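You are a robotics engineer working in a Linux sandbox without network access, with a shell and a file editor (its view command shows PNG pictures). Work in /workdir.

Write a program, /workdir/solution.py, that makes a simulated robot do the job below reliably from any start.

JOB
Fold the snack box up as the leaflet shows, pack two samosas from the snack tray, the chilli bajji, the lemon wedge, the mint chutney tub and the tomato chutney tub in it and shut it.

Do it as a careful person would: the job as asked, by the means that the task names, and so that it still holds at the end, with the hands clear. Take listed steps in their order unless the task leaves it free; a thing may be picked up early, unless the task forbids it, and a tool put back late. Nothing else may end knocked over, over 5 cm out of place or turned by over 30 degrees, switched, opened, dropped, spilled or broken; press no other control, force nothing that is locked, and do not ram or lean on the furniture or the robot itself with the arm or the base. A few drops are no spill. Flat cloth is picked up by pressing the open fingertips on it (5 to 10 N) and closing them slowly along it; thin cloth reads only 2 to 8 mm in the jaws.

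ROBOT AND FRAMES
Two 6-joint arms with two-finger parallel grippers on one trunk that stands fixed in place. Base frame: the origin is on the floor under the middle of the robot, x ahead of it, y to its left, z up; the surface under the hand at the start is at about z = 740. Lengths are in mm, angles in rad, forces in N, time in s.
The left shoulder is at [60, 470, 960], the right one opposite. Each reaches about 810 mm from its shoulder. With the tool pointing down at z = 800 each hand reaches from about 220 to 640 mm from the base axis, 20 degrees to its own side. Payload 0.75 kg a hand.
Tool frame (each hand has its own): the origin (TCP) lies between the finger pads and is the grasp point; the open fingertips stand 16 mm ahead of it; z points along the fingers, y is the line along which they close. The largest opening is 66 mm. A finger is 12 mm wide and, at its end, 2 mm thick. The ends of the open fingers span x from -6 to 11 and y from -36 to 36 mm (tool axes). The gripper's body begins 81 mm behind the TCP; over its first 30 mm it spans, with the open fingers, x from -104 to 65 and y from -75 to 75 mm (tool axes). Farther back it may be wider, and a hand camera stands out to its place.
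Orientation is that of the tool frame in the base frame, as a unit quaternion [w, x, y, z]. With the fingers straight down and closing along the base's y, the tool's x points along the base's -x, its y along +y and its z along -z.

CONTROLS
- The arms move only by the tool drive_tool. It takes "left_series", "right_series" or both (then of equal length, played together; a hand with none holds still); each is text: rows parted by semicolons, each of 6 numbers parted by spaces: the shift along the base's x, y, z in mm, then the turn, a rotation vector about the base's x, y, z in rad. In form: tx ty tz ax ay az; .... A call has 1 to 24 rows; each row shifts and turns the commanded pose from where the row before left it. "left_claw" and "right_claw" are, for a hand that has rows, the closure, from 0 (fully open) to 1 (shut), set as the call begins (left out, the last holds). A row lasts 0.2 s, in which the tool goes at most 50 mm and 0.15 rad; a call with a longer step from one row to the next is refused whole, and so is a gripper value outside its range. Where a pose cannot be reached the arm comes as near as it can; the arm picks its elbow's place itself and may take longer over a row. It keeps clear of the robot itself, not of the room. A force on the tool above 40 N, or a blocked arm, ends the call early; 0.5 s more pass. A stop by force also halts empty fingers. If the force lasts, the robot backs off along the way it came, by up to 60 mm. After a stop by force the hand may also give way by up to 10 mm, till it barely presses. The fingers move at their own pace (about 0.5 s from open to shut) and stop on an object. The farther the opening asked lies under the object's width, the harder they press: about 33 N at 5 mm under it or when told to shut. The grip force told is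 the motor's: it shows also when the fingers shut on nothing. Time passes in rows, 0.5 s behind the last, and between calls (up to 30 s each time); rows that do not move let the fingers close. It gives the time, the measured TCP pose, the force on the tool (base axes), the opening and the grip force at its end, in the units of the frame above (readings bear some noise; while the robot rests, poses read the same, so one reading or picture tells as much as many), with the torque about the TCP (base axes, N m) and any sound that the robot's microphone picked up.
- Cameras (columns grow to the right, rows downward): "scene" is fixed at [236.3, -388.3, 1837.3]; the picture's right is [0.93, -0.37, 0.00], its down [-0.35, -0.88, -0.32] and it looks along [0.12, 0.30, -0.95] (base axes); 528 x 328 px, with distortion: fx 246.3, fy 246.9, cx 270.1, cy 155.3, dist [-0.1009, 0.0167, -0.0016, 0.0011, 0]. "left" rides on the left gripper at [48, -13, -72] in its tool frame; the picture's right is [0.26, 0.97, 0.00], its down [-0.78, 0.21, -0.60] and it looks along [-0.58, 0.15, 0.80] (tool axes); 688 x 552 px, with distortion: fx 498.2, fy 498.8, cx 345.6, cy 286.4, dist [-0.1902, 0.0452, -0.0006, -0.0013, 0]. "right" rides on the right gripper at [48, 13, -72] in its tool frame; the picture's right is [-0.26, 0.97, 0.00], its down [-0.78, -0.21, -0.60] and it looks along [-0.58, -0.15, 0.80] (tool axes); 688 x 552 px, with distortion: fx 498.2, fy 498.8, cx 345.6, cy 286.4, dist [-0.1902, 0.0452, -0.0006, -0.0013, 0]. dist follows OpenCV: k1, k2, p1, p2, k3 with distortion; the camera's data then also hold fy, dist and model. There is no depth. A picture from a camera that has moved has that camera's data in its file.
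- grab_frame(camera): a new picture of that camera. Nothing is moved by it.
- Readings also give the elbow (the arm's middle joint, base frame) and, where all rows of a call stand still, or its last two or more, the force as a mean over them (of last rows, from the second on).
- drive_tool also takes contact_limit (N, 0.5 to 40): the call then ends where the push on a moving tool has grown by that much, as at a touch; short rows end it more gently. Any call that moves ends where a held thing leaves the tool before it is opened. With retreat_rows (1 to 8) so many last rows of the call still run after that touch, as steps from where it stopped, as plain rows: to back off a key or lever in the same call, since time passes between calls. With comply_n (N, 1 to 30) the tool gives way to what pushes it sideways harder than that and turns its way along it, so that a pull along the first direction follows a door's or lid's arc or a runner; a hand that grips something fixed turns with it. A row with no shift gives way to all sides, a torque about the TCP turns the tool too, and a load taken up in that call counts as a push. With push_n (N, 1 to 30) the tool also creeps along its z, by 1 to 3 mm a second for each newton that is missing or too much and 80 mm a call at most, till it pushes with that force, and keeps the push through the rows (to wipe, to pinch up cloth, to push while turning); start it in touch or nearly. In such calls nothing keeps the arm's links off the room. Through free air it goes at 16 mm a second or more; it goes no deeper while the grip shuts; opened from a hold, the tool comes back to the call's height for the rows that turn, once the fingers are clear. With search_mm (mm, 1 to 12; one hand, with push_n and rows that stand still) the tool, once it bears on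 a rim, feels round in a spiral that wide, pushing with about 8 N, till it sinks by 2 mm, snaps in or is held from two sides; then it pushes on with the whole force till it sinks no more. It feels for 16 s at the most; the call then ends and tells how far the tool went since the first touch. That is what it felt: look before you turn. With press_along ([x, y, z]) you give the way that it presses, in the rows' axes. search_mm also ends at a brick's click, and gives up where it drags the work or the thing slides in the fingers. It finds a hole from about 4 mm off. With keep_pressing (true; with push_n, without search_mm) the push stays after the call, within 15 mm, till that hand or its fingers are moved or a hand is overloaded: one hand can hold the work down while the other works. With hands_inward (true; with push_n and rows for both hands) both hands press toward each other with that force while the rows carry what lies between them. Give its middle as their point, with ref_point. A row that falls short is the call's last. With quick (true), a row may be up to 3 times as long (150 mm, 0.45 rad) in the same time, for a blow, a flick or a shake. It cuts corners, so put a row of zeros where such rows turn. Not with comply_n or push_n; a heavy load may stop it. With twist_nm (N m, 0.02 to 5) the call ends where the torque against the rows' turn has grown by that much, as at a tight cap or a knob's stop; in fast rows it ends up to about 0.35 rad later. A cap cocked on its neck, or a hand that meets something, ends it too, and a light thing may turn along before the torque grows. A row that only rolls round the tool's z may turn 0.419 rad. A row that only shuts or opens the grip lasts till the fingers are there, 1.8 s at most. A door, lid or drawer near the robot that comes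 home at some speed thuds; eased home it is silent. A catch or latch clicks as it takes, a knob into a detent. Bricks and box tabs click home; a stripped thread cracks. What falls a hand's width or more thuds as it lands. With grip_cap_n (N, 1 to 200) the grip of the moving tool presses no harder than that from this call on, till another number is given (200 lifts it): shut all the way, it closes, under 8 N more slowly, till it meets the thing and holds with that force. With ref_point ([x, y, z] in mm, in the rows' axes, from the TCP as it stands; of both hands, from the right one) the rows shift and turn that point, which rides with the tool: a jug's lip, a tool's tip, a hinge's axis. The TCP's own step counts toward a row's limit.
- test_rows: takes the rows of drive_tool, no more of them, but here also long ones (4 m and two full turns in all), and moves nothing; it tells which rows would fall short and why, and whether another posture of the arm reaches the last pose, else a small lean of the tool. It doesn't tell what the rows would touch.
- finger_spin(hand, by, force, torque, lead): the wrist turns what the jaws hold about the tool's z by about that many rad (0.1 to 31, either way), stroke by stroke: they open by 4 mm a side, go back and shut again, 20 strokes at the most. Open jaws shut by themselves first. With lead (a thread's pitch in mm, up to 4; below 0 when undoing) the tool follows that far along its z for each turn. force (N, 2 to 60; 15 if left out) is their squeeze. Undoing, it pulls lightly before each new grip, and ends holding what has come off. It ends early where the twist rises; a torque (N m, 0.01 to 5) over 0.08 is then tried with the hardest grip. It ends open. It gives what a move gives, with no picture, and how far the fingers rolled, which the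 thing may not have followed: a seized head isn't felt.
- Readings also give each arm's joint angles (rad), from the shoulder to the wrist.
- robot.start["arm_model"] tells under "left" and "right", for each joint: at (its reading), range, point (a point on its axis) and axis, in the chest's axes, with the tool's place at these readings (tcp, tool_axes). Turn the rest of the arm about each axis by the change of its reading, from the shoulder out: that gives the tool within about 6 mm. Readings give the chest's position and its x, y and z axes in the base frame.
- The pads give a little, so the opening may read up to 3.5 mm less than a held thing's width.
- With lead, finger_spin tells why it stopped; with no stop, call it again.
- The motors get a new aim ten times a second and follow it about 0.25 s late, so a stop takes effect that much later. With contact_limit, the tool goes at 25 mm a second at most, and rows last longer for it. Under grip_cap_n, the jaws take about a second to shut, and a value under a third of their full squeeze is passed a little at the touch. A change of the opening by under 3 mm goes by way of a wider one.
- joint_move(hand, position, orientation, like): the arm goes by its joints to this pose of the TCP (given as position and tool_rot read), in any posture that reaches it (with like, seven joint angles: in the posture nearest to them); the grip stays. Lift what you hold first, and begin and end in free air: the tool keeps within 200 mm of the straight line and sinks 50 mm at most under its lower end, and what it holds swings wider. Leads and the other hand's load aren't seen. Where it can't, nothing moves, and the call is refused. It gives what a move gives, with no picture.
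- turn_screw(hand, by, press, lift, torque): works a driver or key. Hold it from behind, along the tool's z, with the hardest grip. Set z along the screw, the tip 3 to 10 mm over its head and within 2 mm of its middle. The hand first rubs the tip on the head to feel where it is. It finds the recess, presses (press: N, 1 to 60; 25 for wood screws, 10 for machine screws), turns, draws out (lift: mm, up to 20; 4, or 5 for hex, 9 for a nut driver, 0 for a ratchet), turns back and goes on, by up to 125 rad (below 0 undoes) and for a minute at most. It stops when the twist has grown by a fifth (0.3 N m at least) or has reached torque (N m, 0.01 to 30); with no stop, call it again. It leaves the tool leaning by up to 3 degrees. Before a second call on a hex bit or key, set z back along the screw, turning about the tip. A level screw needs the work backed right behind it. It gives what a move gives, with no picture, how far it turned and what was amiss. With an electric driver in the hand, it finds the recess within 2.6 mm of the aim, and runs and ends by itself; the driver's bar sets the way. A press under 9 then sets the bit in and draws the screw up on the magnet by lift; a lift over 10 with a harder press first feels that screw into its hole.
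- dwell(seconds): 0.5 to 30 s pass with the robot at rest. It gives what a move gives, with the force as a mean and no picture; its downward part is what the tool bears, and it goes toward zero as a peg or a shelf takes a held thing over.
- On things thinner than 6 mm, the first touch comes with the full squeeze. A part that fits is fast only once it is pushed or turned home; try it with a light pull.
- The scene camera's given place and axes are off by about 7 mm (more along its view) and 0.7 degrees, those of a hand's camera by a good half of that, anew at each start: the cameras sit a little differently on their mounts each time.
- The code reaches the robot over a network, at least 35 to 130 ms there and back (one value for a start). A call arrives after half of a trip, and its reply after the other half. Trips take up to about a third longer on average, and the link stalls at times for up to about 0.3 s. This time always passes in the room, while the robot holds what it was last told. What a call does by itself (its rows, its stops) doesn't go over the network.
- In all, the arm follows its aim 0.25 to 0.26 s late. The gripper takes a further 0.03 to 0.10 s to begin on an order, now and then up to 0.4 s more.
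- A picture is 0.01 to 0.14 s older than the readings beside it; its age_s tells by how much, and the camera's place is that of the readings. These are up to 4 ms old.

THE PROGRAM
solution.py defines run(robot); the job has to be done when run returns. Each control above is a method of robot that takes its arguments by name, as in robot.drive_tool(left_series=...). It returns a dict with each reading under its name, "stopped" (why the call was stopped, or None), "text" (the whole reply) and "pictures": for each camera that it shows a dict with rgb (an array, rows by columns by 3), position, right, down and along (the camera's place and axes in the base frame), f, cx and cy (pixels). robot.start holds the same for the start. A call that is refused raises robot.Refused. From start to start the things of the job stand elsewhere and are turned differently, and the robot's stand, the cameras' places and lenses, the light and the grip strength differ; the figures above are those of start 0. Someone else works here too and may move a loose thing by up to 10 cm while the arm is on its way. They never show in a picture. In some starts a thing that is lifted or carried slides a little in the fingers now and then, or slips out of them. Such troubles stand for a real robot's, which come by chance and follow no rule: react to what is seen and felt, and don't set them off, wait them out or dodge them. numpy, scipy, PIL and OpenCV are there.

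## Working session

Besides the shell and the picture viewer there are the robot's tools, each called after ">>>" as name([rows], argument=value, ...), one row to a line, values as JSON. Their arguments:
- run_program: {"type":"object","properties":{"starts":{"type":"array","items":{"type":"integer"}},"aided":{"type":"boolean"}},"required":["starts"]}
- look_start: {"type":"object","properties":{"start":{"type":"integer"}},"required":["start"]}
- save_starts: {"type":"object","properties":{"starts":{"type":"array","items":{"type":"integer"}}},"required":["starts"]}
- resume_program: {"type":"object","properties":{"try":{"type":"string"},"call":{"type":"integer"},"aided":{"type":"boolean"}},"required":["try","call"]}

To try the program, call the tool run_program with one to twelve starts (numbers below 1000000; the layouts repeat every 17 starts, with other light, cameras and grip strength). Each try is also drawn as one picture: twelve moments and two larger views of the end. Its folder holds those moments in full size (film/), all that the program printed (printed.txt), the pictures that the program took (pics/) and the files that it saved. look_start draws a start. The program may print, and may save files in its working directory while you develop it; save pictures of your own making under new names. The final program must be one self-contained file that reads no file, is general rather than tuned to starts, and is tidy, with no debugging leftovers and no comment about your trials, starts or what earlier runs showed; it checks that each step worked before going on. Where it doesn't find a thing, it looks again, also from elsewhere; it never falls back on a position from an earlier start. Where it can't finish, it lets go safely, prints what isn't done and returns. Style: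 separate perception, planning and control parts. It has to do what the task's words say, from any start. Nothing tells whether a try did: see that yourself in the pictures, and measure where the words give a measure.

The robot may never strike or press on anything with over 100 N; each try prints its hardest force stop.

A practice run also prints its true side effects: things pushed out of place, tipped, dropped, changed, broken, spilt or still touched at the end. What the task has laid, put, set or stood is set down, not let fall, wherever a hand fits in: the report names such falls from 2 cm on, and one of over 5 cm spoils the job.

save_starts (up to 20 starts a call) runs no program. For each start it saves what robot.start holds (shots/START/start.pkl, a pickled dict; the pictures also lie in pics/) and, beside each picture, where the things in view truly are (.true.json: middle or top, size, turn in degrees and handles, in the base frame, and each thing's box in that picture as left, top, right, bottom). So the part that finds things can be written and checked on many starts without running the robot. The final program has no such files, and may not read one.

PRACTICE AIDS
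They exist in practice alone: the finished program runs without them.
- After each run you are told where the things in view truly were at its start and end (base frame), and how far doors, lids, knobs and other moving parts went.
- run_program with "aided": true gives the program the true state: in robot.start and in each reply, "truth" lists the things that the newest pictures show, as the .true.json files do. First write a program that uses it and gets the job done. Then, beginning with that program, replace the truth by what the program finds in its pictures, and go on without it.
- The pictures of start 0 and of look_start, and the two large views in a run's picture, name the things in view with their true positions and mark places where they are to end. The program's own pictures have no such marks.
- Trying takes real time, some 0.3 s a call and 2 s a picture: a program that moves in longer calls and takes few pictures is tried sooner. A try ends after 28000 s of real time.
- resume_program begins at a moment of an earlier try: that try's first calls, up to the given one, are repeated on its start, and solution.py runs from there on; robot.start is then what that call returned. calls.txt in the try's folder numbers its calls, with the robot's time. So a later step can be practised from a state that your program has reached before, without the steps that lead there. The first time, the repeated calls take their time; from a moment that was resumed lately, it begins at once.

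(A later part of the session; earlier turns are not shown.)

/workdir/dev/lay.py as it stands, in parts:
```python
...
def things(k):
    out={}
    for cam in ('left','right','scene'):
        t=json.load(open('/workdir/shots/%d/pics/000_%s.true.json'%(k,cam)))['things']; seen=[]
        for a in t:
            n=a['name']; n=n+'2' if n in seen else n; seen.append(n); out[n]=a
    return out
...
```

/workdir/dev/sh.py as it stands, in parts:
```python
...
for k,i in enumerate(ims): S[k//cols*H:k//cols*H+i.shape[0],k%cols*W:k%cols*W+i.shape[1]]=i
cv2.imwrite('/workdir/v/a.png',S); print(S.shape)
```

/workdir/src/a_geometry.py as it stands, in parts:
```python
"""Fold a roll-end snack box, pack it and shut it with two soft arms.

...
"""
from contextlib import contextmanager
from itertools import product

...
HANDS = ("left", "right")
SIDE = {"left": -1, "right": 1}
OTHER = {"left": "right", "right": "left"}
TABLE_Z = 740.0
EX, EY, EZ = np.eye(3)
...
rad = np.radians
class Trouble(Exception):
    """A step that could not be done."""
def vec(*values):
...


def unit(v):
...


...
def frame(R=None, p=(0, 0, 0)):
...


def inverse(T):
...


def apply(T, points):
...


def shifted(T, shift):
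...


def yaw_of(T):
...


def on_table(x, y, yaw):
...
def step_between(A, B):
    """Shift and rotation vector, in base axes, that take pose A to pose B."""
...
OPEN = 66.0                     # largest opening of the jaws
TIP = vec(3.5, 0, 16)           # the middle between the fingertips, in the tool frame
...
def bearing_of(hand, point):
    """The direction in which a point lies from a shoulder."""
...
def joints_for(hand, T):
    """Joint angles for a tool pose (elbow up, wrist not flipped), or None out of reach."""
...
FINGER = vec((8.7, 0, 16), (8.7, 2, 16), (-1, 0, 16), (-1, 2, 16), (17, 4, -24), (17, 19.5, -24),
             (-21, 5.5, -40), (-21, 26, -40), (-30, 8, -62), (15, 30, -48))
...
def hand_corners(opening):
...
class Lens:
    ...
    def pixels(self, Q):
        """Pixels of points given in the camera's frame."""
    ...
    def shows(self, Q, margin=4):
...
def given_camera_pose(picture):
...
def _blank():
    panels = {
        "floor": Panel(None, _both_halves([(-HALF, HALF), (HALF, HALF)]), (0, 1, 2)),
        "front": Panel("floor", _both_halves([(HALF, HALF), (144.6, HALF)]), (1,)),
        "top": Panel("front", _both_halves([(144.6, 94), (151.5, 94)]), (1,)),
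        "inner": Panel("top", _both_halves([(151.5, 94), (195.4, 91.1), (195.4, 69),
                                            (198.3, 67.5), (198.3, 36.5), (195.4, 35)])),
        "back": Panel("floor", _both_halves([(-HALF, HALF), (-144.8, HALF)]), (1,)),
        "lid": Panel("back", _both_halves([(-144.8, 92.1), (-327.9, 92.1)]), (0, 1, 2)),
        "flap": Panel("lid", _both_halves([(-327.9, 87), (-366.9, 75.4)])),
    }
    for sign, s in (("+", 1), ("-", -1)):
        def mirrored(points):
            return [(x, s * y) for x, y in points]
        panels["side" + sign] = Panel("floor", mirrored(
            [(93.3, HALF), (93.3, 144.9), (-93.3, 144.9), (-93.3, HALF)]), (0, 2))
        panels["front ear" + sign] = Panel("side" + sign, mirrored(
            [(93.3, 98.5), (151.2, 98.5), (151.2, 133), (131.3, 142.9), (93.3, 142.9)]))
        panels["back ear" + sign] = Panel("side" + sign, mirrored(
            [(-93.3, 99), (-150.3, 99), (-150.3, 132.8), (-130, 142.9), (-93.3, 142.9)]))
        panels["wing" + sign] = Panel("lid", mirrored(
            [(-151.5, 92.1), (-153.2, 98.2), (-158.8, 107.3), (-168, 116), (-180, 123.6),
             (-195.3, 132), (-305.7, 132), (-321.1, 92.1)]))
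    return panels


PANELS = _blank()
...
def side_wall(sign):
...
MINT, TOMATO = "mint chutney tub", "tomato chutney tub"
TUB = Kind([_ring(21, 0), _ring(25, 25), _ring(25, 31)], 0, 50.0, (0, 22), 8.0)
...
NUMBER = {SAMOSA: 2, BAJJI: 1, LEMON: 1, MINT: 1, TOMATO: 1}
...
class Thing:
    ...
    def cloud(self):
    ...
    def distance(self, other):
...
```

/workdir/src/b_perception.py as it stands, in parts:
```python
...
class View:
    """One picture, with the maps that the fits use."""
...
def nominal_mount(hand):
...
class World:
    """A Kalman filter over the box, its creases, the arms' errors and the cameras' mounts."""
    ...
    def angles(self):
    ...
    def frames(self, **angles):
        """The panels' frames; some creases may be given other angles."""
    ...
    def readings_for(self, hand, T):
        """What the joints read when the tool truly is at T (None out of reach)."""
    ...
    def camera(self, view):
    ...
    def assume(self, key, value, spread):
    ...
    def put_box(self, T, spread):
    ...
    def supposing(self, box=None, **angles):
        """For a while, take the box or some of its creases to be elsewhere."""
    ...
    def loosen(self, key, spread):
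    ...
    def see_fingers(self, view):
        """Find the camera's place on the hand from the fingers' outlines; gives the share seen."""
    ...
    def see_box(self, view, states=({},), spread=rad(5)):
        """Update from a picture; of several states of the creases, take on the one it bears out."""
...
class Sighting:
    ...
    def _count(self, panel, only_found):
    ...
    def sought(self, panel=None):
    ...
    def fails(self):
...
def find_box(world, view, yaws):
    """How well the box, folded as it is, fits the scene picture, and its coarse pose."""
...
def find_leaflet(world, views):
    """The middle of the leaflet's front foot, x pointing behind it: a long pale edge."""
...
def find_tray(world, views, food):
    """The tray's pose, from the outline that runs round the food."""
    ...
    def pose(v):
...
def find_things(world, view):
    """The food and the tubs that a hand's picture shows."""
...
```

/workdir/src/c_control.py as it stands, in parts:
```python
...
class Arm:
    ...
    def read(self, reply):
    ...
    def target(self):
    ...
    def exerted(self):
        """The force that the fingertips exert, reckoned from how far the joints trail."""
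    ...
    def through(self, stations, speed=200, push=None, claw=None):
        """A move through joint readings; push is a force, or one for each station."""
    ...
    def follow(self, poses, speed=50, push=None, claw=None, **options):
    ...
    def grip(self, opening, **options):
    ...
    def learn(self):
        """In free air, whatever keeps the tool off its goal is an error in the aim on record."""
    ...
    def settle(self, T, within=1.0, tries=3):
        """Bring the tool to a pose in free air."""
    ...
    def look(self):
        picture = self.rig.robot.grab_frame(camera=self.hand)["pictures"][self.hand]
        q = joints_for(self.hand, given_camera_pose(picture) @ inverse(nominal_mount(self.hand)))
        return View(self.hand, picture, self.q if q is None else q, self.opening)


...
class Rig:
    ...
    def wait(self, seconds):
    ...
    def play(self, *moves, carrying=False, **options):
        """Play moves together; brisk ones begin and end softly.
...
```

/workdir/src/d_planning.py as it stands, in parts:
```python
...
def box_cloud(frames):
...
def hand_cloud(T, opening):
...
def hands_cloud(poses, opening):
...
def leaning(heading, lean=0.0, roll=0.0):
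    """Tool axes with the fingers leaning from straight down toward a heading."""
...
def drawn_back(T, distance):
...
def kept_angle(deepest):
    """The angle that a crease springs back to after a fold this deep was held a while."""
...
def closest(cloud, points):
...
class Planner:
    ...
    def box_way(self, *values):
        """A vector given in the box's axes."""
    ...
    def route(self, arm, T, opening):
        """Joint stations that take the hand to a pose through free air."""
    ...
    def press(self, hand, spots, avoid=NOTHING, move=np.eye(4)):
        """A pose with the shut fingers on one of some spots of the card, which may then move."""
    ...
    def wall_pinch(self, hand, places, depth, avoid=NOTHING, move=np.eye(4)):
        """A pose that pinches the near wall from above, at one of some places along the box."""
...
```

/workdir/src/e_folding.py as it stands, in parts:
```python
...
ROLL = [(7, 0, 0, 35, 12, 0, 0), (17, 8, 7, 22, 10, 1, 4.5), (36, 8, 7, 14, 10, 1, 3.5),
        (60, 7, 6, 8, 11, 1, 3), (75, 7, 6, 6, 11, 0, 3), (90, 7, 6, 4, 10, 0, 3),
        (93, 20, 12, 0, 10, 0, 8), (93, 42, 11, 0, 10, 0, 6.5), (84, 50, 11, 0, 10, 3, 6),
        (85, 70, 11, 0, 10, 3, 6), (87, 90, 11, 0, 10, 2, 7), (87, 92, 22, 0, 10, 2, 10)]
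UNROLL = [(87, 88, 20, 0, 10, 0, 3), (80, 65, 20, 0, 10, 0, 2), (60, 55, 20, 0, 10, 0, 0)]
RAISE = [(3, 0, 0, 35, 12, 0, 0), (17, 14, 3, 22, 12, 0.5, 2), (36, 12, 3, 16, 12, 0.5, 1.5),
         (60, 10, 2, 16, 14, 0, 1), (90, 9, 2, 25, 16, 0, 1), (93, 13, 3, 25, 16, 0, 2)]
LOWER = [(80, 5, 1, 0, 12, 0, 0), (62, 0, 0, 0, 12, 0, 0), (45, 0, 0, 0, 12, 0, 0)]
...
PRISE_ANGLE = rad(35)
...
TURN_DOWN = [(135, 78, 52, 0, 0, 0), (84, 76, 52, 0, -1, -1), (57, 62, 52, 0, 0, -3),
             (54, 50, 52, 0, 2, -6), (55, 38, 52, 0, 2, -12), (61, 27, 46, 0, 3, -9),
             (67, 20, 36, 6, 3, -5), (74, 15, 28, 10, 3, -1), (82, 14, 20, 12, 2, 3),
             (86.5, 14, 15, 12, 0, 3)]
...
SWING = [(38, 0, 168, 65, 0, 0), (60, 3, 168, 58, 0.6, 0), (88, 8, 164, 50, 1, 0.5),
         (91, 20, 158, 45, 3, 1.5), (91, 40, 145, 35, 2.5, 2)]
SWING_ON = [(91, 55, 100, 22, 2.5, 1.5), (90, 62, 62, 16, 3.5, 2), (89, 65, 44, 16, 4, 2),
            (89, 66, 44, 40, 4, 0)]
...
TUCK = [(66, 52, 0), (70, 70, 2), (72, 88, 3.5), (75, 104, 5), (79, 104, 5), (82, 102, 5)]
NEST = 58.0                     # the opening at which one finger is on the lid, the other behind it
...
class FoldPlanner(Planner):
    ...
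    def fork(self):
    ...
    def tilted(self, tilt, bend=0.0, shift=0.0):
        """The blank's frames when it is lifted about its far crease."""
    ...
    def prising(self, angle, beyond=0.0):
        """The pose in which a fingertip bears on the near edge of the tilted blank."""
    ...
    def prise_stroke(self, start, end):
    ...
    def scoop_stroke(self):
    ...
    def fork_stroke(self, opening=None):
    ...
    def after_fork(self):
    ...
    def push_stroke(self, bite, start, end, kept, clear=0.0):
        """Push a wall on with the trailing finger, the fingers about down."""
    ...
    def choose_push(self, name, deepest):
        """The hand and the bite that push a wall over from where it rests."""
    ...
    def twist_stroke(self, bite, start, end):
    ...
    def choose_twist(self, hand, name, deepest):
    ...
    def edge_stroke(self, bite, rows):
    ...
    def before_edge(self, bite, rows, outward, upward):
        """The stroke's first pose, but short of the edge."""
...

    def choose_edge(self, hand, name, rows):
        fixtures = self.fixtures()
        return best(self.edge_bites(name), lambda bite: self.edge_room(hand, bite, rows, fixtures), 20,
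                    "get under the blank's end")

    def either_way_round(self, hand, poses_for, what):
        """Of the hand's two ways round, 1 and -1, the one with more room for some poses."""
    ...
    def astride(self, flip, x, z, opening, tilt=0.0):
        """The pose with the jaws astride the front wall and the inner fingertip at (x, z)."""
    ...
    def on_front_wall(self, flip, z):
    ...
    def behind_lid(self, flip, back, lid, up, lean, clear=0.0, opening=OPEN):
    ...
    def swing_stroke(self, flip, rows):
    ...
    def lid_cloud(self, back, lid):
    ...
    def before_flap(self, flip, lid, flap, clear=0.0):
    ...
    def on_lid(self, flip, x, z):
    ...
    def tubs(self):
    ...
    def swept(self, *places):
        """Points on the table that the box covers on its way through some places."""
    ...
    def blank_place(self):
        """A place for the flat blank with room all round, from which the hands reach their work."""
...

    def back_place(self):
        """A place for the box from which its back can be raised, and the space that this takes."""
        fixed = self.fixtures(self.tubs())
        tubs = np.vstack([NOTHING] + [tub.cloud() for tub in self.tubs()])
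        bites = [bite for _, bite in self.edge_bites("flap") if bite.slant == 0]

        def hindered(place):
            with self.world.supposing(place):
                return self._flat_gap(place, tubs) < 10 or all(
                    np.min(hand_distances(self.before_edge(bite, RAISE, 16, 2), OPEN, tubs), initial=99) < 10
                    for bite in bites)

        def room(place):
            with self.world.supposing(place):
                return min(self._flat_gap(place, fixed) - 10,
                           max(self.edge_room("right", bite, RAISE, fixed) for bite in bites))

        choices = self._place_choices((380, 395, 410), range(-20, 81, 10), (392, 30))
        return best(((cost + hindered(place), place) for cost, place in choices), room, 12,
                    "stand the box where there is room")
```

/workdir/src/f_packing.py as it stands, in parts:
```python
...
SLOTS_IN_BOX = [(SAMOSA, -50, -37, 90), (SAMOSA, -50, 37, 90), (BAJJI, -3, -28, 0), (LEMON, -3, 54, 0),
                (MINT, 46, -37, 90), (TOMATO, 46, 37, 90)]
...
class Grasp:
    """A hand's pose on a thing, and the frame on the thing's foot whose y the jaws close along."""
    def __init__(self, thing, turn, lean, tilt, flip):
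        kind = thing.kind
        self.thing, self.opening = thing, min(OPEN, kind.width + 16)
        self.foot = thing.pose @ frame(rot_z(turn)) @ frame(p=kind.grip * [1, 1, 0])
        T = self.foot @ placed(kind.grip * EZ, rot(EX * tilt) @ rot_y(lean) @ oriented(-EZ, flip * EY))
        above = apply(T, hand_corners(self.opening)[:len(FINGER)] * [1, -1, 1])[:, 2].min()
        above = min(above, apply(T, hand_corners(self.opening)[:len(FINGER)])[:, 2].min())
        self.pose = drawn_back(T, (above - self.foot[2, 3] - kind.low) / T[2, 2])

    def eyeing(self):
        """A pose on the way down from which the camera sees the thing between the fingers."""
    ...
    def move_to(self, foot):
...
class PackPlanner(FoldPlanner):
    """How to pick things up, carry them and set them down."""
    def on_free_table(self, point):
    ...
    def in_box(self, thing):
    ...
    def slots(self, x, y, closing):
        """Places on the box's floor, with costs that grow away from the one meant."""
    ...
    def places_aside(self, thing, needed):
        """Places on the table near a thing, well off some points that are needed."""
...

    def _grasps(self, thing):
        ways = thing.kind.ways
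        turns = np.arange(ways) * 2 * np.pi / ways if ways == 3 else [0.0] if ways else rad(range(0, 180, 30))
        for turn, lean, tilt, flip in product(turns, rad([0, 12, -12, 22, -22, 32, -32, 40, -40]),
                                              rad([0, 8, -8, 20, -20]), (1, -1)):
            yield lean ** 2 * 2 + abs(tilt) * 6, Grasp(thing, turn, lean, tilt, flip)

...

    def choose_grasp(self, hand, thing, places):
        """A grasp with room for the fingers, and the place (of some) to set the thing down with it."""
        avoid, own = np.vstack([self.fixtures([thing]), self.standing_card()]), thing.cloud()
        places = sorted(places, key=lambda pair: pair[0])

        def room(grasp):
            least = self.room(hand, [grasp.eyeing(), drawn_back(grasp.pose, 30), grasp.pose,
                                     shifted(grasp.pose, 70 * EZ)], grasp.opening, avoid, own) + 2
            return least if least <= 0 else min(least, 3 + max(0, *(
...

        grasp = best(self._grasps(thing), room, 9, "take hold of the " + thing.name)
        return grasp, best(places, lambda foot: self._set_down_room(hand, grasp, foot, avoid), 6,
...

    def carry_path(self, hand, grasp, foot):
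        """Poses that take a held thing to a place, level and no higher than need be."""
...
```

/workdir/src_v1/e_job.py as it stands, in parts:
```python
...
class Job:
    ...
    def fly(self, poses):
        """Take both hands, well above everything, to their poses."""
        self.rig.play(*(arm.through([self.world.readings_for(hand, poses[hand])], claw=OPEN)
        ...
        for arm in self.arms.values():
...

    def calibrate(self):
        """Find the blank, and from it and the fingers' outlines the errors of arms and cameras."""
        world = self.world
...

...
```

```bash
cd /workdir; cat > src/g_job.py <<'EOF'


# ======================================================================================
# The job
# ======================================================================================

# Hand poses for calibration, from the blank's floor: ahead, aside, height; heading, lean, roll.
CALIBRATION = [(-90, 170, 960, 20, 0, 0), (-40, 130, 850, 50, 20, 40), (-20, 130, 835, 60, 35, -50),
               (-110, 200, 850, -10, 10, -30)]
# Places on the table that are looked over, one after another, for a thing that is missing.
LOOKOUTS = [vec(x, side * y, TABLE_Z) for x, y in
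            [(460, 430), (640, 380), (320, 440), (520, 580), (700, 520), (540, 200), (300, 220), (420, 30)]
            for side in (1, -1)]
TRIES = 4


def trace(*words):
    pass


def in_degrees(**angles):
    return {name: rad(angle) for name, angle in angles.items()}


class Worker:
    """Getting about, looking and holding: what all steps of the job are made of."""

    def __init__(self, robot):
        self.robot = robot
        self.world = World(robot.start["pictures"]["scene"])
        self.rig = Rig(robot, self.world)
        self.arms = self.rig.arms
        self.left, self.right = self.arms["left"], self.arms["right"]
        self.plan = PackPlanner(self.rig)
        self.states = [{}]              # how the creases being worked on may stand after a mishap

    # ---- getting about ---------------------------------------------------------------

    def travel(self, arm, T, opening=None):
        stations = self.plan.route(arm, T, arm.opening if opening is None else opening)
        self.rig.play(arm.through(stations, claw=opening))
        arm.learn()

    def park(self, *arms):
        for arm in arms:
            T = frame(leaning(0.0), (320, -400 * SIDE[arm.hand], 1000))
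            if np.linalg.norm(arm.target()[:3, 3] - T[:3, 3]) > 30:
                self.travel(arm, T)

    def let_go(self, arm, opening=None, distance=40):
        """Ease off, open the jaws if asked, and draw back along the fingers."""
        T = arm.target()
        arm.follow([T])
        if opening is not None:
            arm.grip(opening)
        arm.follow([drawn_back(T, distance)], 90)

    # ---- looking at the box ----------------------------------------------------------

    def overlook(self):
        return View("scene", self.robot.grab_frame(camera="scene")["pictures"]["scene"])

    def look(self, arm, states=({},)):
        view = arm.look()
        sighting = self.world.see_box(view, states)
        trace("look", view, sighting)
        return sighting

    def inspect(self, arm, point, states=({},), height=240):
        """Look at a point of the box from the hand's own side."""
        point = apply(self.world.box(), point)
        self.travel(arm, self.plan.view(arm.hand, point, SIDE[arm.hand] * np.pi / 2, height), OPEN)
        if self.look(arm, states).fails():
            raise Trouble("the box does not look as expected")

    def find_box_again(self):
        """Find the box anew, wherever it has gone, and see how its creases stand."""
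        world, scene = self.world, self.overlook()
        _, place = find_box(world, scene, yaw_of(world.box()) + rad(np.arange(-45, 46, 3)))
        shift, turn = step_between(world.box(), place)
        if np.linalg.norm(shift) > 16 or abs(turn[2]) > rad(5):
            world.put_box(place, [8, 8, 0.04])
        world.loosen("box", [4, 4, 0.02])
        for arm, x in ((self.left, 40), (self.right, -110)):
            self.inspect(arm, vec(x * self.plan.near(), 0, 10), self.states, 300)
            self.park(arm)
        self.states = [{}]

    # ---- looking for things ----------------------------------------------------------

    def hand_for(self, point):
        return self.left if point[1] > self.world.box()[1, 3] - 60 else self.right

    def note_things(self, view, whole=0.75):
        """Bring the list of things up to date from a picture; gives those that it shows."""
        plan, to_camera = self.plan, inverse(self.world.camera(view))
        found = [thing for thing in find_things(self.world, view)
                 if thing.whole >= whole and plan.on_free_table(thing.place())]
        old = [thing for thing in plan.things if all(thing.distance(new) > 28 for new in found)]
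        old.sort(key=lambda thing: bool(view.lens.shows(apply(to_camera, thing.cloud())).all())
                 and not plan.in_box(thing))
        plan.things = [thing for name, number in NUMBER.items()
                       for thing in [t for t in found + old if t.name == name][:number]]
        trace("things", view, found)
        return found

    def look_over(self, point, height=320):
        arm = self.hand_for(point)
        self.park(self.arms[OTHER[arm.hand]])
        self.travel(arm, self.plan.view(arm.hand, point, bearing_of(arm.hand, point), height), OPEN)
        view = arm.look()
        self.note_things(view)
        return view

    def look_for_missing(self, first=()):
        for point in [*first, *LOOKOUTS]:
            if len(self.plan.things) == sum(NUMBER.values()):
                return
            with suppress(Trouble):
                self.look_over(point)
        if len(self.plan.things) < sum(NUMBER.values()):
            raise Trouble("not all the things to pack can be seen")

    # ---- holding and moving the box --------------------------------------------------

    def press_on(self, arm, T, force):
        self.travel(arm, shifted(T, 25 * EZ), 0)
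        arm.follow([T, T], 60, push=[np.zeros(3), force])
        trace("hold", arm)

    def hold(self, arm, spots, avoid, force=-20 * EZ):
        """Press shut fingers on one of some spots of the card, off the other hand's way."""
        self.press_on(arm, self.plan.press(arm.hand, spots, avoid), force)

    def expect_card(self, arm, what):
        trace("pinch", arm)
        if not 0.8 < arm.opening < 4.5:
            raise Trouble("the %s is not between the jaws" % what)

    def take_wall(self, arm, T):
        self.travel(arm, drawn_back(T, 45), 26)
        arm.follow([T], 70)
        arm.grip(0)
        self.expect_card(arm, "side wall")

    def box_moved(self, place):
        self.world.put_box(place, [6, 6, 0.04])
        for arm, x in ((self.left, 40), (self.right, -110)):
            self.inspect(arm, vec(x * self.plan.near(), 0, 10), height=280)
            self.park(arm)

    def drag_blank(self, place):
        """Slide the flat blank to a place under two fingertips."""
        move = place @ inverse(self.world.box())
        ends = [[(50, 0), (30, 0)], [(-250, 0), (-210, 0)]][::self.plan.near()]
        starts = {}
        for arm, spots in zip((self.left, self.right), ends):
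            starts[arm] = self.plan.press(arm.hand, spots, move=move)
            self.press_on(arm, starts[arm], -6 * EZ)
        self.rig.play(*(arm.along([T, move @ T], 45, -6 * EZ + 2.5 * unit(step_between(T, move @ T)[0]))
                        for arm, T in starts.items()))
        for arm in starts:
            trace("dragged", arm)
            self.let_go(arm)
        self.park(self.right)
        self.box_moved(place)

    def slide_box(self, place):
        """Take the box to a place by its near wall."""
        move = place @ inverse(self.world.box())
        T = self.plan.wall_pinch("left", (-25, -10, 10, 30), 22, move=move)
        self.take_wall(self.left, T)
        self.left.follow([shifted(T, 5 * EZ), shifted(move @ T, 5 * EZ), move @ T], 45)
        self.let_go(self.left, 26, 45)
        self.box_moved(place)

    def bring_to(self, place, within, bring):
        """Get the box to a place, after taking the tubs out of its way."""
        for _ in range(3):
            shift, turn = step_between(self.world.box(), place)
            if np.linalg.norm(shift) < within and abs(turn[2]) < rad(2.5):
                return
            trace("bring", place[:2, 3], np.degrees(yaw_of(place)))
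            bring(place)
        raise Trouble("the box does not go where it should")

    # ---- moving things ---------------------------------------------------------------

    def clear_tubs(self, needed, space):
        """Set tubs that stand near needed points aside, off those and off some more."""
        for name in (MINT, TOMATO):
            tub = next(thing for thing in self.plan.things if thing.name == name)
            if closest(needed, tub.cloud()) < 8:
                self.move_thing(tub, list(self.plan.places_aside(tub, np.vstack([needed, space]))))
        self.park(self.left, self.right)

    def home_in(self, arm, thing, places):
        """Look at a thing from close above until the grasp is sure; gives it and where it leads."""
        grasp, foot = self.plan.choose_grasp(arm.hand, thing, places)
        for _ in range(4):
            self.travel(arm, grasp.eyeing(), OPEN)
            alike = [t for t in self.note_things(arm.look(), 0.55) if t.name == thing.name
                     and t.distance(thing) < 130 and not self.plan.in_box(t)]
            if not alike:
                self.plan.things = [t for t in self.plan.things if t is not thing]
                self.lost_at = [thing.place()]
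                raise Trouble("the %s is not where it was" % thing.name)
            thing = min(alike, key=thing.distance)
            grasp, foot = self.plan.choose_grasp(arm.hand, thing, places, grasp.pose)
            shift, turn = step_between(arm.target(), grasp.eyeing())
            if np.linalg.norm(shift) < 20 and np.linalg.norm(turn) < 0.3:
                break
        return grasp, foot

    def set_down(self, arm, T, opening):
        arm.follow([shifted(T, 12 * EZ)], 80, carrying=True)
        arm.follow([T], 25, -1.5 * EZ, carrying=True)
        trace("down", arm)
        arm.grip(opening, grip_cap_n=200)
        self.let_go(arm, distance=60)

    def move_thing(self, thing, places):
        """Pick a thing up and set it down at one of some places."""
        arm = self.hand_for(thing.place())
        self.park(self.arms[OTHER[arm.hand]])
        grasp, foot = self.home_in(arm, thing, places)
        thing, move = grasp.thing, grasp.move_to(foot)
        path = self.plan.carry_path(arm.hand, grasp, foot)
        above = drawn_back(grasp.pose, 42)
        self.travel(arm, above, grasp.opening)
        arm.settle(above)
        arm.follow([drawn_back(grasp.pose, 8)], 50)
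        arm.follow([grasp.pose], 25, -2.0 * EZ * (thing.kind.low == 0))
        arm.grip(0, grip_cap_n=GRIP_ON_FOOD)
        held = arm.opening
        trace("gripped", arm)
        if abs(held - thing.kind.width) > 11:
            arm.grip(grasp.opening, grip_cap_n=200)
            raise Trouble("the %s is not between the jaws" % thing.name)
        self.plan.things.remove(thing)
        try:
            arm.follow([grasp.pose, shifted(grasp.pose, 15 * EZ)], 40, carrying=True)
            arm.follow(path, 130, carrying=True)
            trace("carried", arm)
            if arm.opening < 0.6 * held:
                raise Trouble("the %s slipped out" % thing.name)
            self.set_down(arm, move @ grasp.pose, min(OPEN, held + 12))
        except Trouble:
            self.lost_at = [arm.tip() * [1, 1, 0] + TABLE_Z * EZ, thing.place()]
            if arm.opening > 0.6 * held and arm.squeeze > 2:
                arm.follow([shifted(arm.target(), 30 * EZ), path[0]], 60)
                self.set_down(arm, grasp.pose, grasp.opening)
            arm.grip(grasp.opening, grip_cap_n=200)
            raise
        self.plan.things.append(Thing(thing.name, move @ thing.pose))
        self.look_over(foot[:3, 3], 240) if foot[2, 3] < TABLE_Z + 1 else self.look_in(arm)

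    def look_in(self, arm):
        middle = self.world.box()[:3, 3]
        self.travel(arm, self.plan.view(arm.hand, middle, bearing_of(arm.hand, middle), 260), OPEN)
        view = arm.look()
        self.world.see_box(view)
        self.note_things(view)

    # ---- ways of folding -------------------------------------------------------------

    def push_over(self, arm, bite, start, kept, deepest):
        """Push a side wall far over, let the crease set, and come away."""
        self.states = [{bite.name: angle} for angle in rad([15, 40, 62, 85])]
        poses, forces = self.plan.push_stroke(bite, start, deepest, kept)
        arm.follow(poses[:1], 60, forces[0], OPEN)
        arm.follow(poses, 30, forces)
        trace("pushed", arm)
        self.rig.wait(7)
        poses, forces = self.plan.push_stroke(bite, deepest, rad(55), rad(70))
        arm.follow(poses, 40, np.array(forces) * np.linspace(1, 0, len(forces))[:, None])
        arm.follow([shifted(arm.target(), 60 * EZ)], 80)
        self.world.assume(bite.name, rad(85), rad(6))
        self.world.loosen("box", [2, 2, 0.01])

    def twist(self, arm, bite, deepest, seconds):
        """Pinch a small flap and turn it well past where it is to stay."""
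        name, kept = bite.name, kept_angle(deepest)
        poses = self.plan.twist_stroke(bite, self.world.angle(name), deepest)
        self.states = [{name: angle} for angle in (0, kept / 2, kept)]
        self.travel(arm, drawn_back(poses[0], 35), 28)
        arm.follow(poses[:1], 70)
        arm.grip(0)
        self.expect_card(arm, name.strip("+-"))
        arm.follow(poses, 120)
        self.expect_card(arm, name.strip("+-"))
        self.rig.wait(seconds)
        arm.follow(self.plan.twist_stroke(bite, deepest, kept), 120)
        self.let_go(arm, 24, 35)
        self.world.assume(name, kept, rad(5))
        self.states = [{}]

    def get_under(self, arm, bite, rows, helper, pinch, lift):
        """Put a fingertip under the blank's end while the other hand lifts the box by its wall."""
        self.travel(arm, self.plan.before_edge(bite, rows, 20, 35), OPEN)
        self.look(arm)
        arm.follow([self.plan.before_edge(bite, rows, 16, 2)])
        arm.learn()
        self.take_wall(helper, pinch)
        helper.follow([shifted(pinch, lift * EZ)], 50)
        arm.follow([self.plan.before_edge(bite, rows, 0, 1)], 40)
        trace("under", arm)
        helper.follow([shifted(pinch, 3 * EZ)], 50)

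    def lift_by_edge(self, arm, bite, rows, back_rows, seconds):
        poses, forces = self.plan.edge_stroke(bite, rows)
        arm.follow(poses[1:], 40, forces[1:])
        trace("lifted", arm)
        self.rig.wait(seconds)
        poses, forces = self.plan.edge_stroke(bite, back_rows)
        arm.follow(poses, 50, forces)


class Job(Worker):
    """The steps, in the leaflet's order.  Each does what is still to do of it, and checks it."""

    def steps(self):
        return [("find the blank", self.calibrate),
                ("find the things to pack", self.survey),
                ("fold the near side up", self.first_side),
                ("fold both sides up", self.sides),
                ("turn the front ears in", self.front_ears),
                ("fold the front wall up and over", self.front_wall),
                ("turn the inner wall down", self.inner_wall),
                ("press the inner wall's tabs home", self.tabs),
                ("turn the back ears in", self.back_ears),
                ("fold the back wall up", self.back_wall),
                ("fold the lid's wings and flap in", self.wings_and_flap),
                *(("pack a " + slot[0], partial(self.pack, index)) for index, slot in enumerate(SLOTS_IN_BOX)),
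                ("shut the lid", self.shut)]

    def stands(self, name, degrees):
        return self.world.angle(name) > rad(degrees)

    def require(self, name, degrees):
        if not self.stands(name, degrees):
            raise Trouble("the %s stands at only %.0f degrees" % (name, np.degrees(self.world.angle(name))))

    # ---- first look round ------------------------------------------------------------

    def fly(self, poses):
        """Take both hands, well above everything, to their poses."""
        self.rig.play(*(arm.through([self.world.readings_for(hand, poses[hand])], claw=OPEN)
                        for hand, arm in self.arms.items()))
        for arm in self.arms.values():
            arm.learn()

    def calibrate(self):
        """Find the blank, and from it and the fingers' outlines the errors of arms and cameras."""
        world = self.world
        aside = {hand: frame(leaning(0.0), (300, -400 * SIDE[hand], 1060)) for hand in HANDS}
        self.fly(aside)
        for arm in self.arms.values():
            world.see_fingers(arm.look())
        scenes = [self.overlook(), View("scene", self.robot.start["pictures"]["scene"])]
        fit, place = find_box(world, scenes[0], rad(np.arange(0, 360, 3)))
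        trace("blank", fit)
        world.put_box(place, [8, 8, 0.04])
        world.see_box(scenes[0])
        self.plan.leaflet = find_leaflet(world, scenes)
        x, y = np.clip(place[:2, 3], (390, -60), (450, 60))
        failed = 0
        for dx, dy, z, *angles in CALIBRATION:
            heading, lean, roll = rad(angles)
            self.fly({hand: frame(leaning(s * heading, lean, s * roll), (x + dx, y - s * dy, z))
                      for hand, s in SIDE.items()})
            failed += sum(self.look(arm).fails() for arm in self.arms.values())
        self.fly(aside)
        if failed > 2:
            raise Trouble("the blank cannot be made out")

    def survey(self):
        plan = self.plan
        for arm in self.arms.values():
            self.note_things(arm.look())
        self.look_for_missing()
        food = [thing for thing in plan.things if thing.kind is not TUB]
        middle = np.mean([thing.place() for thing in food], 0)
        plan.tray = find_tray(self.world, [self.look_over(middle + shift, 340) for shift in (-40 * EY, 40 * EY)], food)
        trace("tray", plan.tray[:2, 3], np.degrees(yaw_of(plan.tray)), plan.leaflet[:2, 3])
        self.park(self.left, self.right)

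    # ---- the sides -------------------------------------------------------------------

    def lay_blank(self):
        plan = self.plan
        place = plan.blank_place()
        with self.world.supposing(place):
            later = plan.after_fork()
        self.clear_tubs(plan.swept(place, later), plan.space_at_back(later))
        self.bring_to(place, 7, self.drag_blank)

    def first_side(self):
        """With nothing to grip on the flat blank, crease its far side by lifting the near edge,
        so that this edge stays off the table; then scoop it up and bend the near wall in the jaws."""
        plan, world, s = self.plan, self.world, self.plan.near()
        near, far, bite = side_wall(s), side_wall(-s), plan.fork()
        if self.stands(near, 12):
            return
        self.lay_blank()
        holder, arm = (self.left, self.right)[::s]
        self.states = [{near: rad(a), far: rad(b)} for a, b in ((0, 0), (0, 15), (35, 15))]
        raised = box_cloud(plan.tilted(rad(36)))
        self.hold(holder, [(25, -112 * s)], raised[raised[:, 2] > TABLE_Z + 14], -24 * EZ)
        self.travel(arm, shifted(plan.prising(0, 9), 25 * EZ), OPEN)
        self.look(arm)
        arm.follow([shifted(plan.prising(0, 7), 8 * EZ), plan.prising(0, 5)], 25, [np.zeros(3), -1.5 * EZ])
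        self.rig.play(arm.along([plan.prising(0, -1)], 20, plan.box_way(0, -9 * s, -2)),
                      holder.along([holder.target()], push=plan.box_way(0, 3 * s, -24)))
        poses, forces = plan.prise_stroke(0, PRISE_ANGLE)
        arm.follow(poses, 30, forces)
        trace("prised", arm)
        self.rig.wait(2)
        poses, forces = plan.prise_stroke(PRISE_ANGLE, rad(5))
        arm.follow(poses, 60, np.array(forces) * np.linspace(1, 0.6, len(forces))[:, None])
        self.rig.play(arm.along([plan.prising(rad(5), 12)], 30), holder.along([holder.target()], push=-24 * EZ))
        poses, forces = plan.scoop_stroke()
        arm.follow([shifted(poses[0], 12 * EZ)], 60)
        arm.learn()
        trace("edge", arm, "snap")
        arm.follow(poses[:2], 30, forces[:2])
        arm.follow(poses[2:], 60, forces[2:])
        for opening in (OPEN, 40, bite.opening - 1):
            poses, forces = plan.fork_stroke(max(opening, bite.opening))
            arm.follow(poses[:1], 50, forces[0], opening)
        trace("forked", arm, "snap")
        self.let_go(holder, distance=50)
        self.park(holder)
        arm.follow(poses[1:], 60, forces[1:])
        trace("bent", arm)
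        world.put_box(plan.after_fork(), [4, 4, 0.03])
        world.assume(far, rad(15), rad(2))
        self.inspect(holder, vec(30, 0, 0), [{near: rad(69)}, {near: 0}])
        self.require(near, 50)
        way = plan.push_stroke(bite, rad(70), rad(145), 0)[0][::3]
        self.hold(holder, [(60, -30 * s), (75, -50 * s)], hands_cloud(way, OPEN))
        self.push_over(arm, bite, rad(70), rad(35), rad(143))
        self.let_go(holder)
        self.park(holder)
        for ear in ("front ear", "back ear"):
            world.assume(ear + near[-1], rad(-3), rad(3))
        self.inspect(arm, vec(0, 40 * s, 10), self.states)
        self.park(arm)

    def sides(self):
        plan = self.plan
        for name in ("side+", "side-"):
            angle = self.world.angle(name)
            if self.stands(name, 76):
                continue
            deepest = rad(146 if self.stands(name, 60) else 138)
            hand, bite = plan.choose_push(name, deepest)
            arm, holder = self.arms[hand], self.arms[OTHER[hand]]
            away = -np.sign(bite.along * PANELS[name].axis[0])
            way = plan.push_stroke(bite, angle, deepest, angle)[0][::3]
            self.hold(holder, [(away * 30, 0), (away * 45, 0), (away * 65, 0)], hands_cloud(way, OPEN))
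            self.inspect(arm, PANELS[name].pivot * [1, 0.7, 1])
            angle = self.world.angle(name)
            outside = plan.push_stroke(bite, angle, deepest, angle, 7)[0][0]
            self.travel(arm, shifted(outside, 35 * EZ), OPEN)
            arm.follow([outside], 50)
            self.push_over(arm, bite, angle, angle, deepest)
            self.let_go(holder)
            self.park(holder)
            self.inspect(arm, PANELS[name].pivot * [1, 0.5, 1], self.states)
            self.park(arm)
            self.require(name, 76)

    # ---- ears ------------------------------------------------------------------------

    def ears(self, end, arm, holder, spots):
        names = [end + " ear+", end + " ear-"]
        bites = [self.plan.choose_twist(arm.hand, name, rad(147)) for name in names if not self.stands(name, 68)]
        if not bites:
            return
        way = [T for bite in bites for T in self.plan.twist_stroke(bite, 0, rad(147))]
        self.hold(holder, spots, hands_cloud(way, 24))
        point = PANELS[end].pivot * 1.1 + 20 * EZ
        self.inspect(arm, point)
        for bite in bites:
            self.twist(arm, bite, rad(147), 7)
        self.let_go(holder)
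        self.park(holder)
        self.inspect(arm, point)
        self.park(arm)
        for name in names:
            self.require(name, 68)

    def front_ears(self):
        self.ears("front", self.left, self.right, [(-40, 0), (-65, 0)])

    def back_ears(self):
        place = self.plan.back_place()
        self.clear_tubs(np.vstack([self.plan.swept(place), self.plan.entry_at_back(place)]),
                        self.plan.space_at_back(place))
        self.bring_to(place, 9, self.slide_box)
        self.ears("back", self.right, self.left, [(45, -40), (55, -55), (45, 40)])

    # ---- the double front wall -------------------------------------------------------

    def front_wall(self):
        plan, arm, helper = self.plan, self.left, self.right
        if self.stands("top", 30):
            return
        bite = plan.choose_edge("left", "inner", ROLL)
        way = plan.edge_stroke(bite, ROLL)[0]
        self.inspect(arm, vec(130, 0, 0))
        self.park(arm)
        self.states = [in_degrees(front=a, top=b, inner=1) for a, b in ((0, 0), (20, 0), (52, 10), (52, 48))]
        self.get_under(arm, bite, ROLL, helper, plan.wall_pinch("right", (20, 0, -20), 20, hands_cloud(way[:1], OPEN)), 20)
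        self.let_go(helper, 26, 45)
        self.hold(helper, [(-60, 0), (-75, 0)], hands_cloud(way[::2], OPEN), plan.box_way(4, 0, -25))
        self.lift_by_edge(arm, bite, ROLL, UNROLL, 5)
        arm.follow([shifted(arm.target(), 40 * EZ)], 80)
        self.world.loosen("box", [2, 2, 0.01])
        self.let_go(helper)
        self.park(helper)
        self.inspect(arm, vec(110, 0, 20), self.states)
        self.park(arm)
        self.require("top", 30)

    def hold_for_front(self, flip, force):
        way = [self.plan.astride(flip, *row[:4]) for row in TURN_DOWN] + [
            self.plan.on_front_wall(f, 50) for f in (1, -1)]
        self.hold(self.right, [(-60, 0), (-75, 0)], hands_cloud(way, 52), force)
        self.inspect(self.left, vec(90, 0, 20), height=200)

    def front_flip(self):
        return self.plan.either_way_round(
            "left", lambda flip: [self.plan.astride(flip, *row[:4]) for row in TURN_DOWN], "reach the front wall")

    def inner_wall(self):
        plan, arm = self.plan, self.left
        if self.stands("inner", 70):
            return
        flip = self.front_flip()
        self.hold_for_front(flip, -22 * EZ)
        self.states = [in_degrees(front=a, top=b, inner=c) for a, b, c in ((52, 52, 3), (55, 55, 30), (90, 70, 109))]
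        for offset in (0, -3, 3, -5):
            self.travel(arm, plan.astride(flip, 135, 110, 52), 52)
            for x, z, opening, tilt, along, down in TURN_DOWN:
                x += offset * (x < 70)
                arm.follow([plan.astride(flip, x, z, opening, tilt)], 40, plan.box_way(along, 0, down), opening)
                trace("turn", arm)
                if z == 78:
                    arm.learn()
            arm.follow([arm.target()], claw=0)
            trace("doubled", arm)
            doubled = 8.5 < arm.opening < 15
            self.rig.wait(3)
            arm.grip(30 if doubled else 52)
            arm.follow([shifted(arm.target(), 75 * EZ)], 80)
            self.inspect(arm, vec(90, 0, 20), self.states[2:] if doubled else self.states[:2], 200)
            if doubled:
                break
        self.let_go(self.right)
        self.park(self.right, arm)
        self.require("inner", 70)

    def tabs(self):
        plan, arm, clicks = self.plan, self.left, self.rig.clicks
        flip = self.front_flip()
        across = plan.either_way_round("left", lambda f: [plan.on_front_wall(f, 50)], "press on the front wall")
        self.hold_for_front(flip, plan.box_way(-2, 0, -25))
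        for force in (17, 20, 23):
            self.travel(arm, plan.astride(flip, 76, 70, 36), 36)
            arm.follow([plan.astride(flip, 77, 15, 36)], 60)
            self.rig.play(arm.along([plan.astride(flip, 87, 15, 36)], 15, plan.box_way(force, 0, -0.4 * force)),
                          self.right.along([self.right.target()], push=plan.box_way(-0.4 * force, 0, -25)))
            self.rig.wait(3)
            trace("outward", arm, "snap")
            self.rig.play(arm.along([plan.astride(flip, 79, 15, 36)], 30),
                          self.right.along([self.right.target()], push=-18 * EZ))
            arm.follow([plan.astride(flip, 78, 70, 36)], 60)
            if self.rig.clicks == clicks:
                self.travel(arm, plan.on_front_wall(across, 66), 0)
                arm.settle(plan.on_front_wall(across, 66))
                arm.follow([plan.on_front_wall(across, 50)] * 2, 30, [-3 * EZ, -(force + 9) * EZ])
                self.rig.wait(5)
                trace("latch", arm, "snap")
                self.let_go(arm)
            if self.rig.clicks > clicks:
                break
        self.let_go(self.right)
        self.park(self.right, arm)
        if self.rig.clicks == clicks:
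            raise Trouble("the tabs have not clicked home")
        for name in ("front", "top", "inner", "side+", "side-", "front ear+", "front ear-"):
            self.world.assume(name, rad(89.5), rad(0.7))
        self.states = [{}]

    # ---- the back and the lid --------------------------------------------------------

    def back_wall(self):
        plan, arm, helper = self.plan, self.right, self.left
        if self.stands("back", 25):
            return
        self.inspect(arm, vec(-290, 0, 0))
        self.park(arm)
        bite = plan.choose_edge("right", "flap", RAISE)
        avoid = np.vstack([hands_cloud(plan.edge_stroke(bite, RAISE)[0], OPEN), plan.lid_cloud(93, 13)])
        pinch = plan.wall_pinch("left", (-25, -40, -10), 20, avoid)
        self.states = [in_degrees(back=a, lid=1) for a in (0, 20, 39)]
        self.get_under(arm, bite, RAISE, helper, pinch, 35)
        helper.follow([pinch], 50, -15 * EZ)
        self.lift_by_edge(arm, bite, RAISE, LOWER, 7)
        arm.follow([shifted(arm.target(), plan.box_way(-25, 0, 45))], 80)
        self.let_go(helper, 26, 45)
        self.park(helper)
        self.world.loosen("box", [3, 3, 0.015])
        self.inspect(arm, vec(-200, 0, 70), self.states, 260)
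        self.park(arm)
        self.require("back", 25)

    def wings_and_flap(self):
        plan, arm, helper = self.plan, self.right, self.left
        folds = [("wing+", 153, 7, 72), ("wing-", 153, 7, 72), ("flap", 98, 2, 35)]
        pinch = plan.wall_pinch("left", (-25, -10, -40, 10), 20, plan.lid_cloud(60, 10))
        self.take_wall(helper, pinch)
        helper.follow([pinch], 50, -15 * EZ)
        for name, deepest, seconds, enough in folds:
            if not self.stands(name, enough):
                self.world.loosen("back", rad(2))
                self.world.loosen("lid", rad(1))
                self.inspect(arm, apply(inverse(self.world.box()) @ self.world.frames()["lid"], [-260, 0, 0]), height=220)
                self.twist(arm, plan.choose_twist("right", name, rad(deepest)), rad(deepest), seconds)
        self.let_go(helper, 26, 45)
        self.park(helper)
        self.world.loosen("box", [2, 2, 0.01])
        self.world.loosen("back", rad(2))
        self.inspect(arm, vec(-220, 0, 90), height=260)
        self.park(arm)
        for name, _, _, enough in folds:
            self.require(name, enough)

    def pack(self, index):
        name, *slot = SLOTS_IN_BOX[index]
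        due = [row[0] for row in SLOTS_IN_BOX[:index + 1]].count(name)
        self.look_for_missing(self.lost_at)
        loose = [t for t in self.plan.things if t.name == name and not self.plan.in_box(t)]
        if NUMBER[name] - len(loose) < due:
            self.move_thing(min(loose, key=lambda t: t.place()[0]), list(self.plan.slots(*slot)))

    def shut(self):
        plan, world, arm, helper = self.plan, self.world, self.right, self.left
        self.park(arm, helper)
        self.inspect(helper, vec(-40, 0, 30), height=280)
        self.park(helper)
        self.states = [in_degrees(back=a, lid=b) for a, b in ((39, 1), (55, 15), (65, 40), (90, 80), (90, 90))]
        flip = plan.either_way_round("right", lambda f: plan.swing_stroke(f, SWING + SWING_ON)[0], "swing the lid")
        way = plan.either_way_round("left", lambda f: [plan.before_flap(f, *row[:2]) for row in TUCK], "tuck the flap in")
        poses, forces = plan.swing_stroke(flip, SWING)
        avoid = np.vstack([hands_cloud(poses, OPEN)] + [plan.lid_cloud(91, lid) for lid in (20, 30, 42)])
        pinch = plan.wall_pinch("left", (40, 30, 50), 26, avoid)
        self.take_wall(helper, pinch)
        helper.follow([pinch], push=-14 * EZ)
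        self.travel(arm, plan.behind_lid(flip, *SWING[0][:4], 25), OPEN)
        arm.follow(poses, 70, forces)
        trace("swung", arm, "snap")
        self.let_go(helper, 22, 60)
        poses, forces = plan.swing_stroke(flip, SWING_ON)
        arm.follow(poses, 70, forces)
        nested = plan.behind_lid(flip, 90, 66, 44, 40, opening=NEST)
        arm.follow([nested], 20, -4 * EZ, NEST)
        trace("nested", arm, "snap")
        world.assume("back", rad(90), rad(2))
        world.assume("lid", rad(66), rad(3))
        self.travel(helper, plan.before_flap(way, *TUCK[0][:2], 25), 0)
        trace("tuck", helper, "snap")
        for lid, flap, force in TUCK:
            self.rig.play(helper.along([plan.before_flap(way, lid, flap)], 40, plan.box_way(-force, 0, -0.3 * force)),
                          arm.along([nested], push=plan.box_way(force, 0, -2)))
            trace("tuck", helper, "snap")
        arm.follow([plan.behind_lid(flip, 90, 82, 44, 32, opening=NEST)], push=plan.box_way(5, 0, -4))
        self.rig.play(helper.along([drawn_back(helper.target(), 40)], 40), arm.along([arm.target()], push=-4 * EZ))
        helper.follow([plan.on_lid(way, 100, 100), plan.on_lid(way, 70, 85)], 80)
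        helper.follow([plan.on_lid(way, 70, 51)], 40, -5 * EZ)
        self.rig.wait(15)
        trace("pressed", helper, "snap")
        self.let_go(arm)
        self.let_go(helper)
        for name in ("back", "lid", "flap", "wing+", "wing-"):
            world.assume(name, rad(89), rad(2))
        self.park(arm)
        self.inspect(helper, vec(40, 0, 45), self.states)
        self.park(helper)
        self.require("lid", 85)

    # ---- mishaps ---------------------------------------------------------------------

    def stand_clear(self):
        """Ease off, let go of the card and take both hands away."""
        for arm in self.arms.values():
            with suppress(Trouble, self.robot.Refused):
                if arm.target()[2, 3] < TABLE_Z + 230:
                    self.let_go(arm, min(OPEN, arm.opening + 20) if arm.opening > 0.6 else None, 55)
        for arm in self.arms.values():
            with suppress(Trouble, self.robot.Refused):
                self.park(arm)

    def attempt(self, step):
        """Do a step, looking again after each mishap; gives what went wrong if it stays undone."""
        trouble = None
        for _ in range(TRIES):
            try:
                if trouble is not None and step != self.calibrate:
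                    self.find_box_again()
                step()
                self.states = [{}]
                return None
            except (Trouble, self.robot.Refused) as error:
                trouble = error
                trace("TROUBLE", str(error))
                self.stand_clear()
        return trouble


def run(robot):
    job = Job(robot)
    steps = job.steps()
    for index, (_, step) in enumerate(steps):
        trouble = job.attempt(step)
        if trouble is not None:
            print("Not done: %s. Stopped because %s." % ("; ".join(w for w, _ in steps[index:]), trouble))
            return
    job.stand_clear()
    print("The box is folded, packed and shut.")
EOF
python3 - <<'EOF'
p='/workdir/src/a_geometry.py'; s=open(p).read()
s=s.replace("from contextlib import contextmanager\n","from contextlib import contextmanager, suppress\nfrom functools import partial\n")
open(p,'w').write(s)
p='/workdir/src/g_job.py'; s=open(p).read()
s=s.replace("TRIES = 4\n","TRIES = 4\nGRIP_ON_FOOD = 8.0              # N\n")
s=s.replace("may stand after a mishap\n","may stand after a mishap\n        self.lost_at = []               # where to look first for a thing that has gone missing\n")
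open(p,'w').write(s)
p='/workdir/src/f_packing.py'; s=open(p).read()
s=s.replace("def choose_grasp(self, hand, thing, places):","def choose_grasp(self, hand, thing, places, like=None):")
s=s.replace("def _grasps(self, thing):","def _grasps(self, thing, like):")
s=s.replace("            yield lean ** 2 * 2 + abs(tilt) * 6, Grasp(thing, turn, lean, tilt, flip)","""            grasp = Grasp(thing, turn, lean, tilt, flip)
            change = 0 if like is None else min(0.4, np.linalg.norm(step_between(like, grasp.pose)[1]))
            yield lean ** 2 * 2 + abs(tilt) * 6 + change, grasp""")
s=s.replace("self._grasps(thing), room","self._grasps(thing, like), room")
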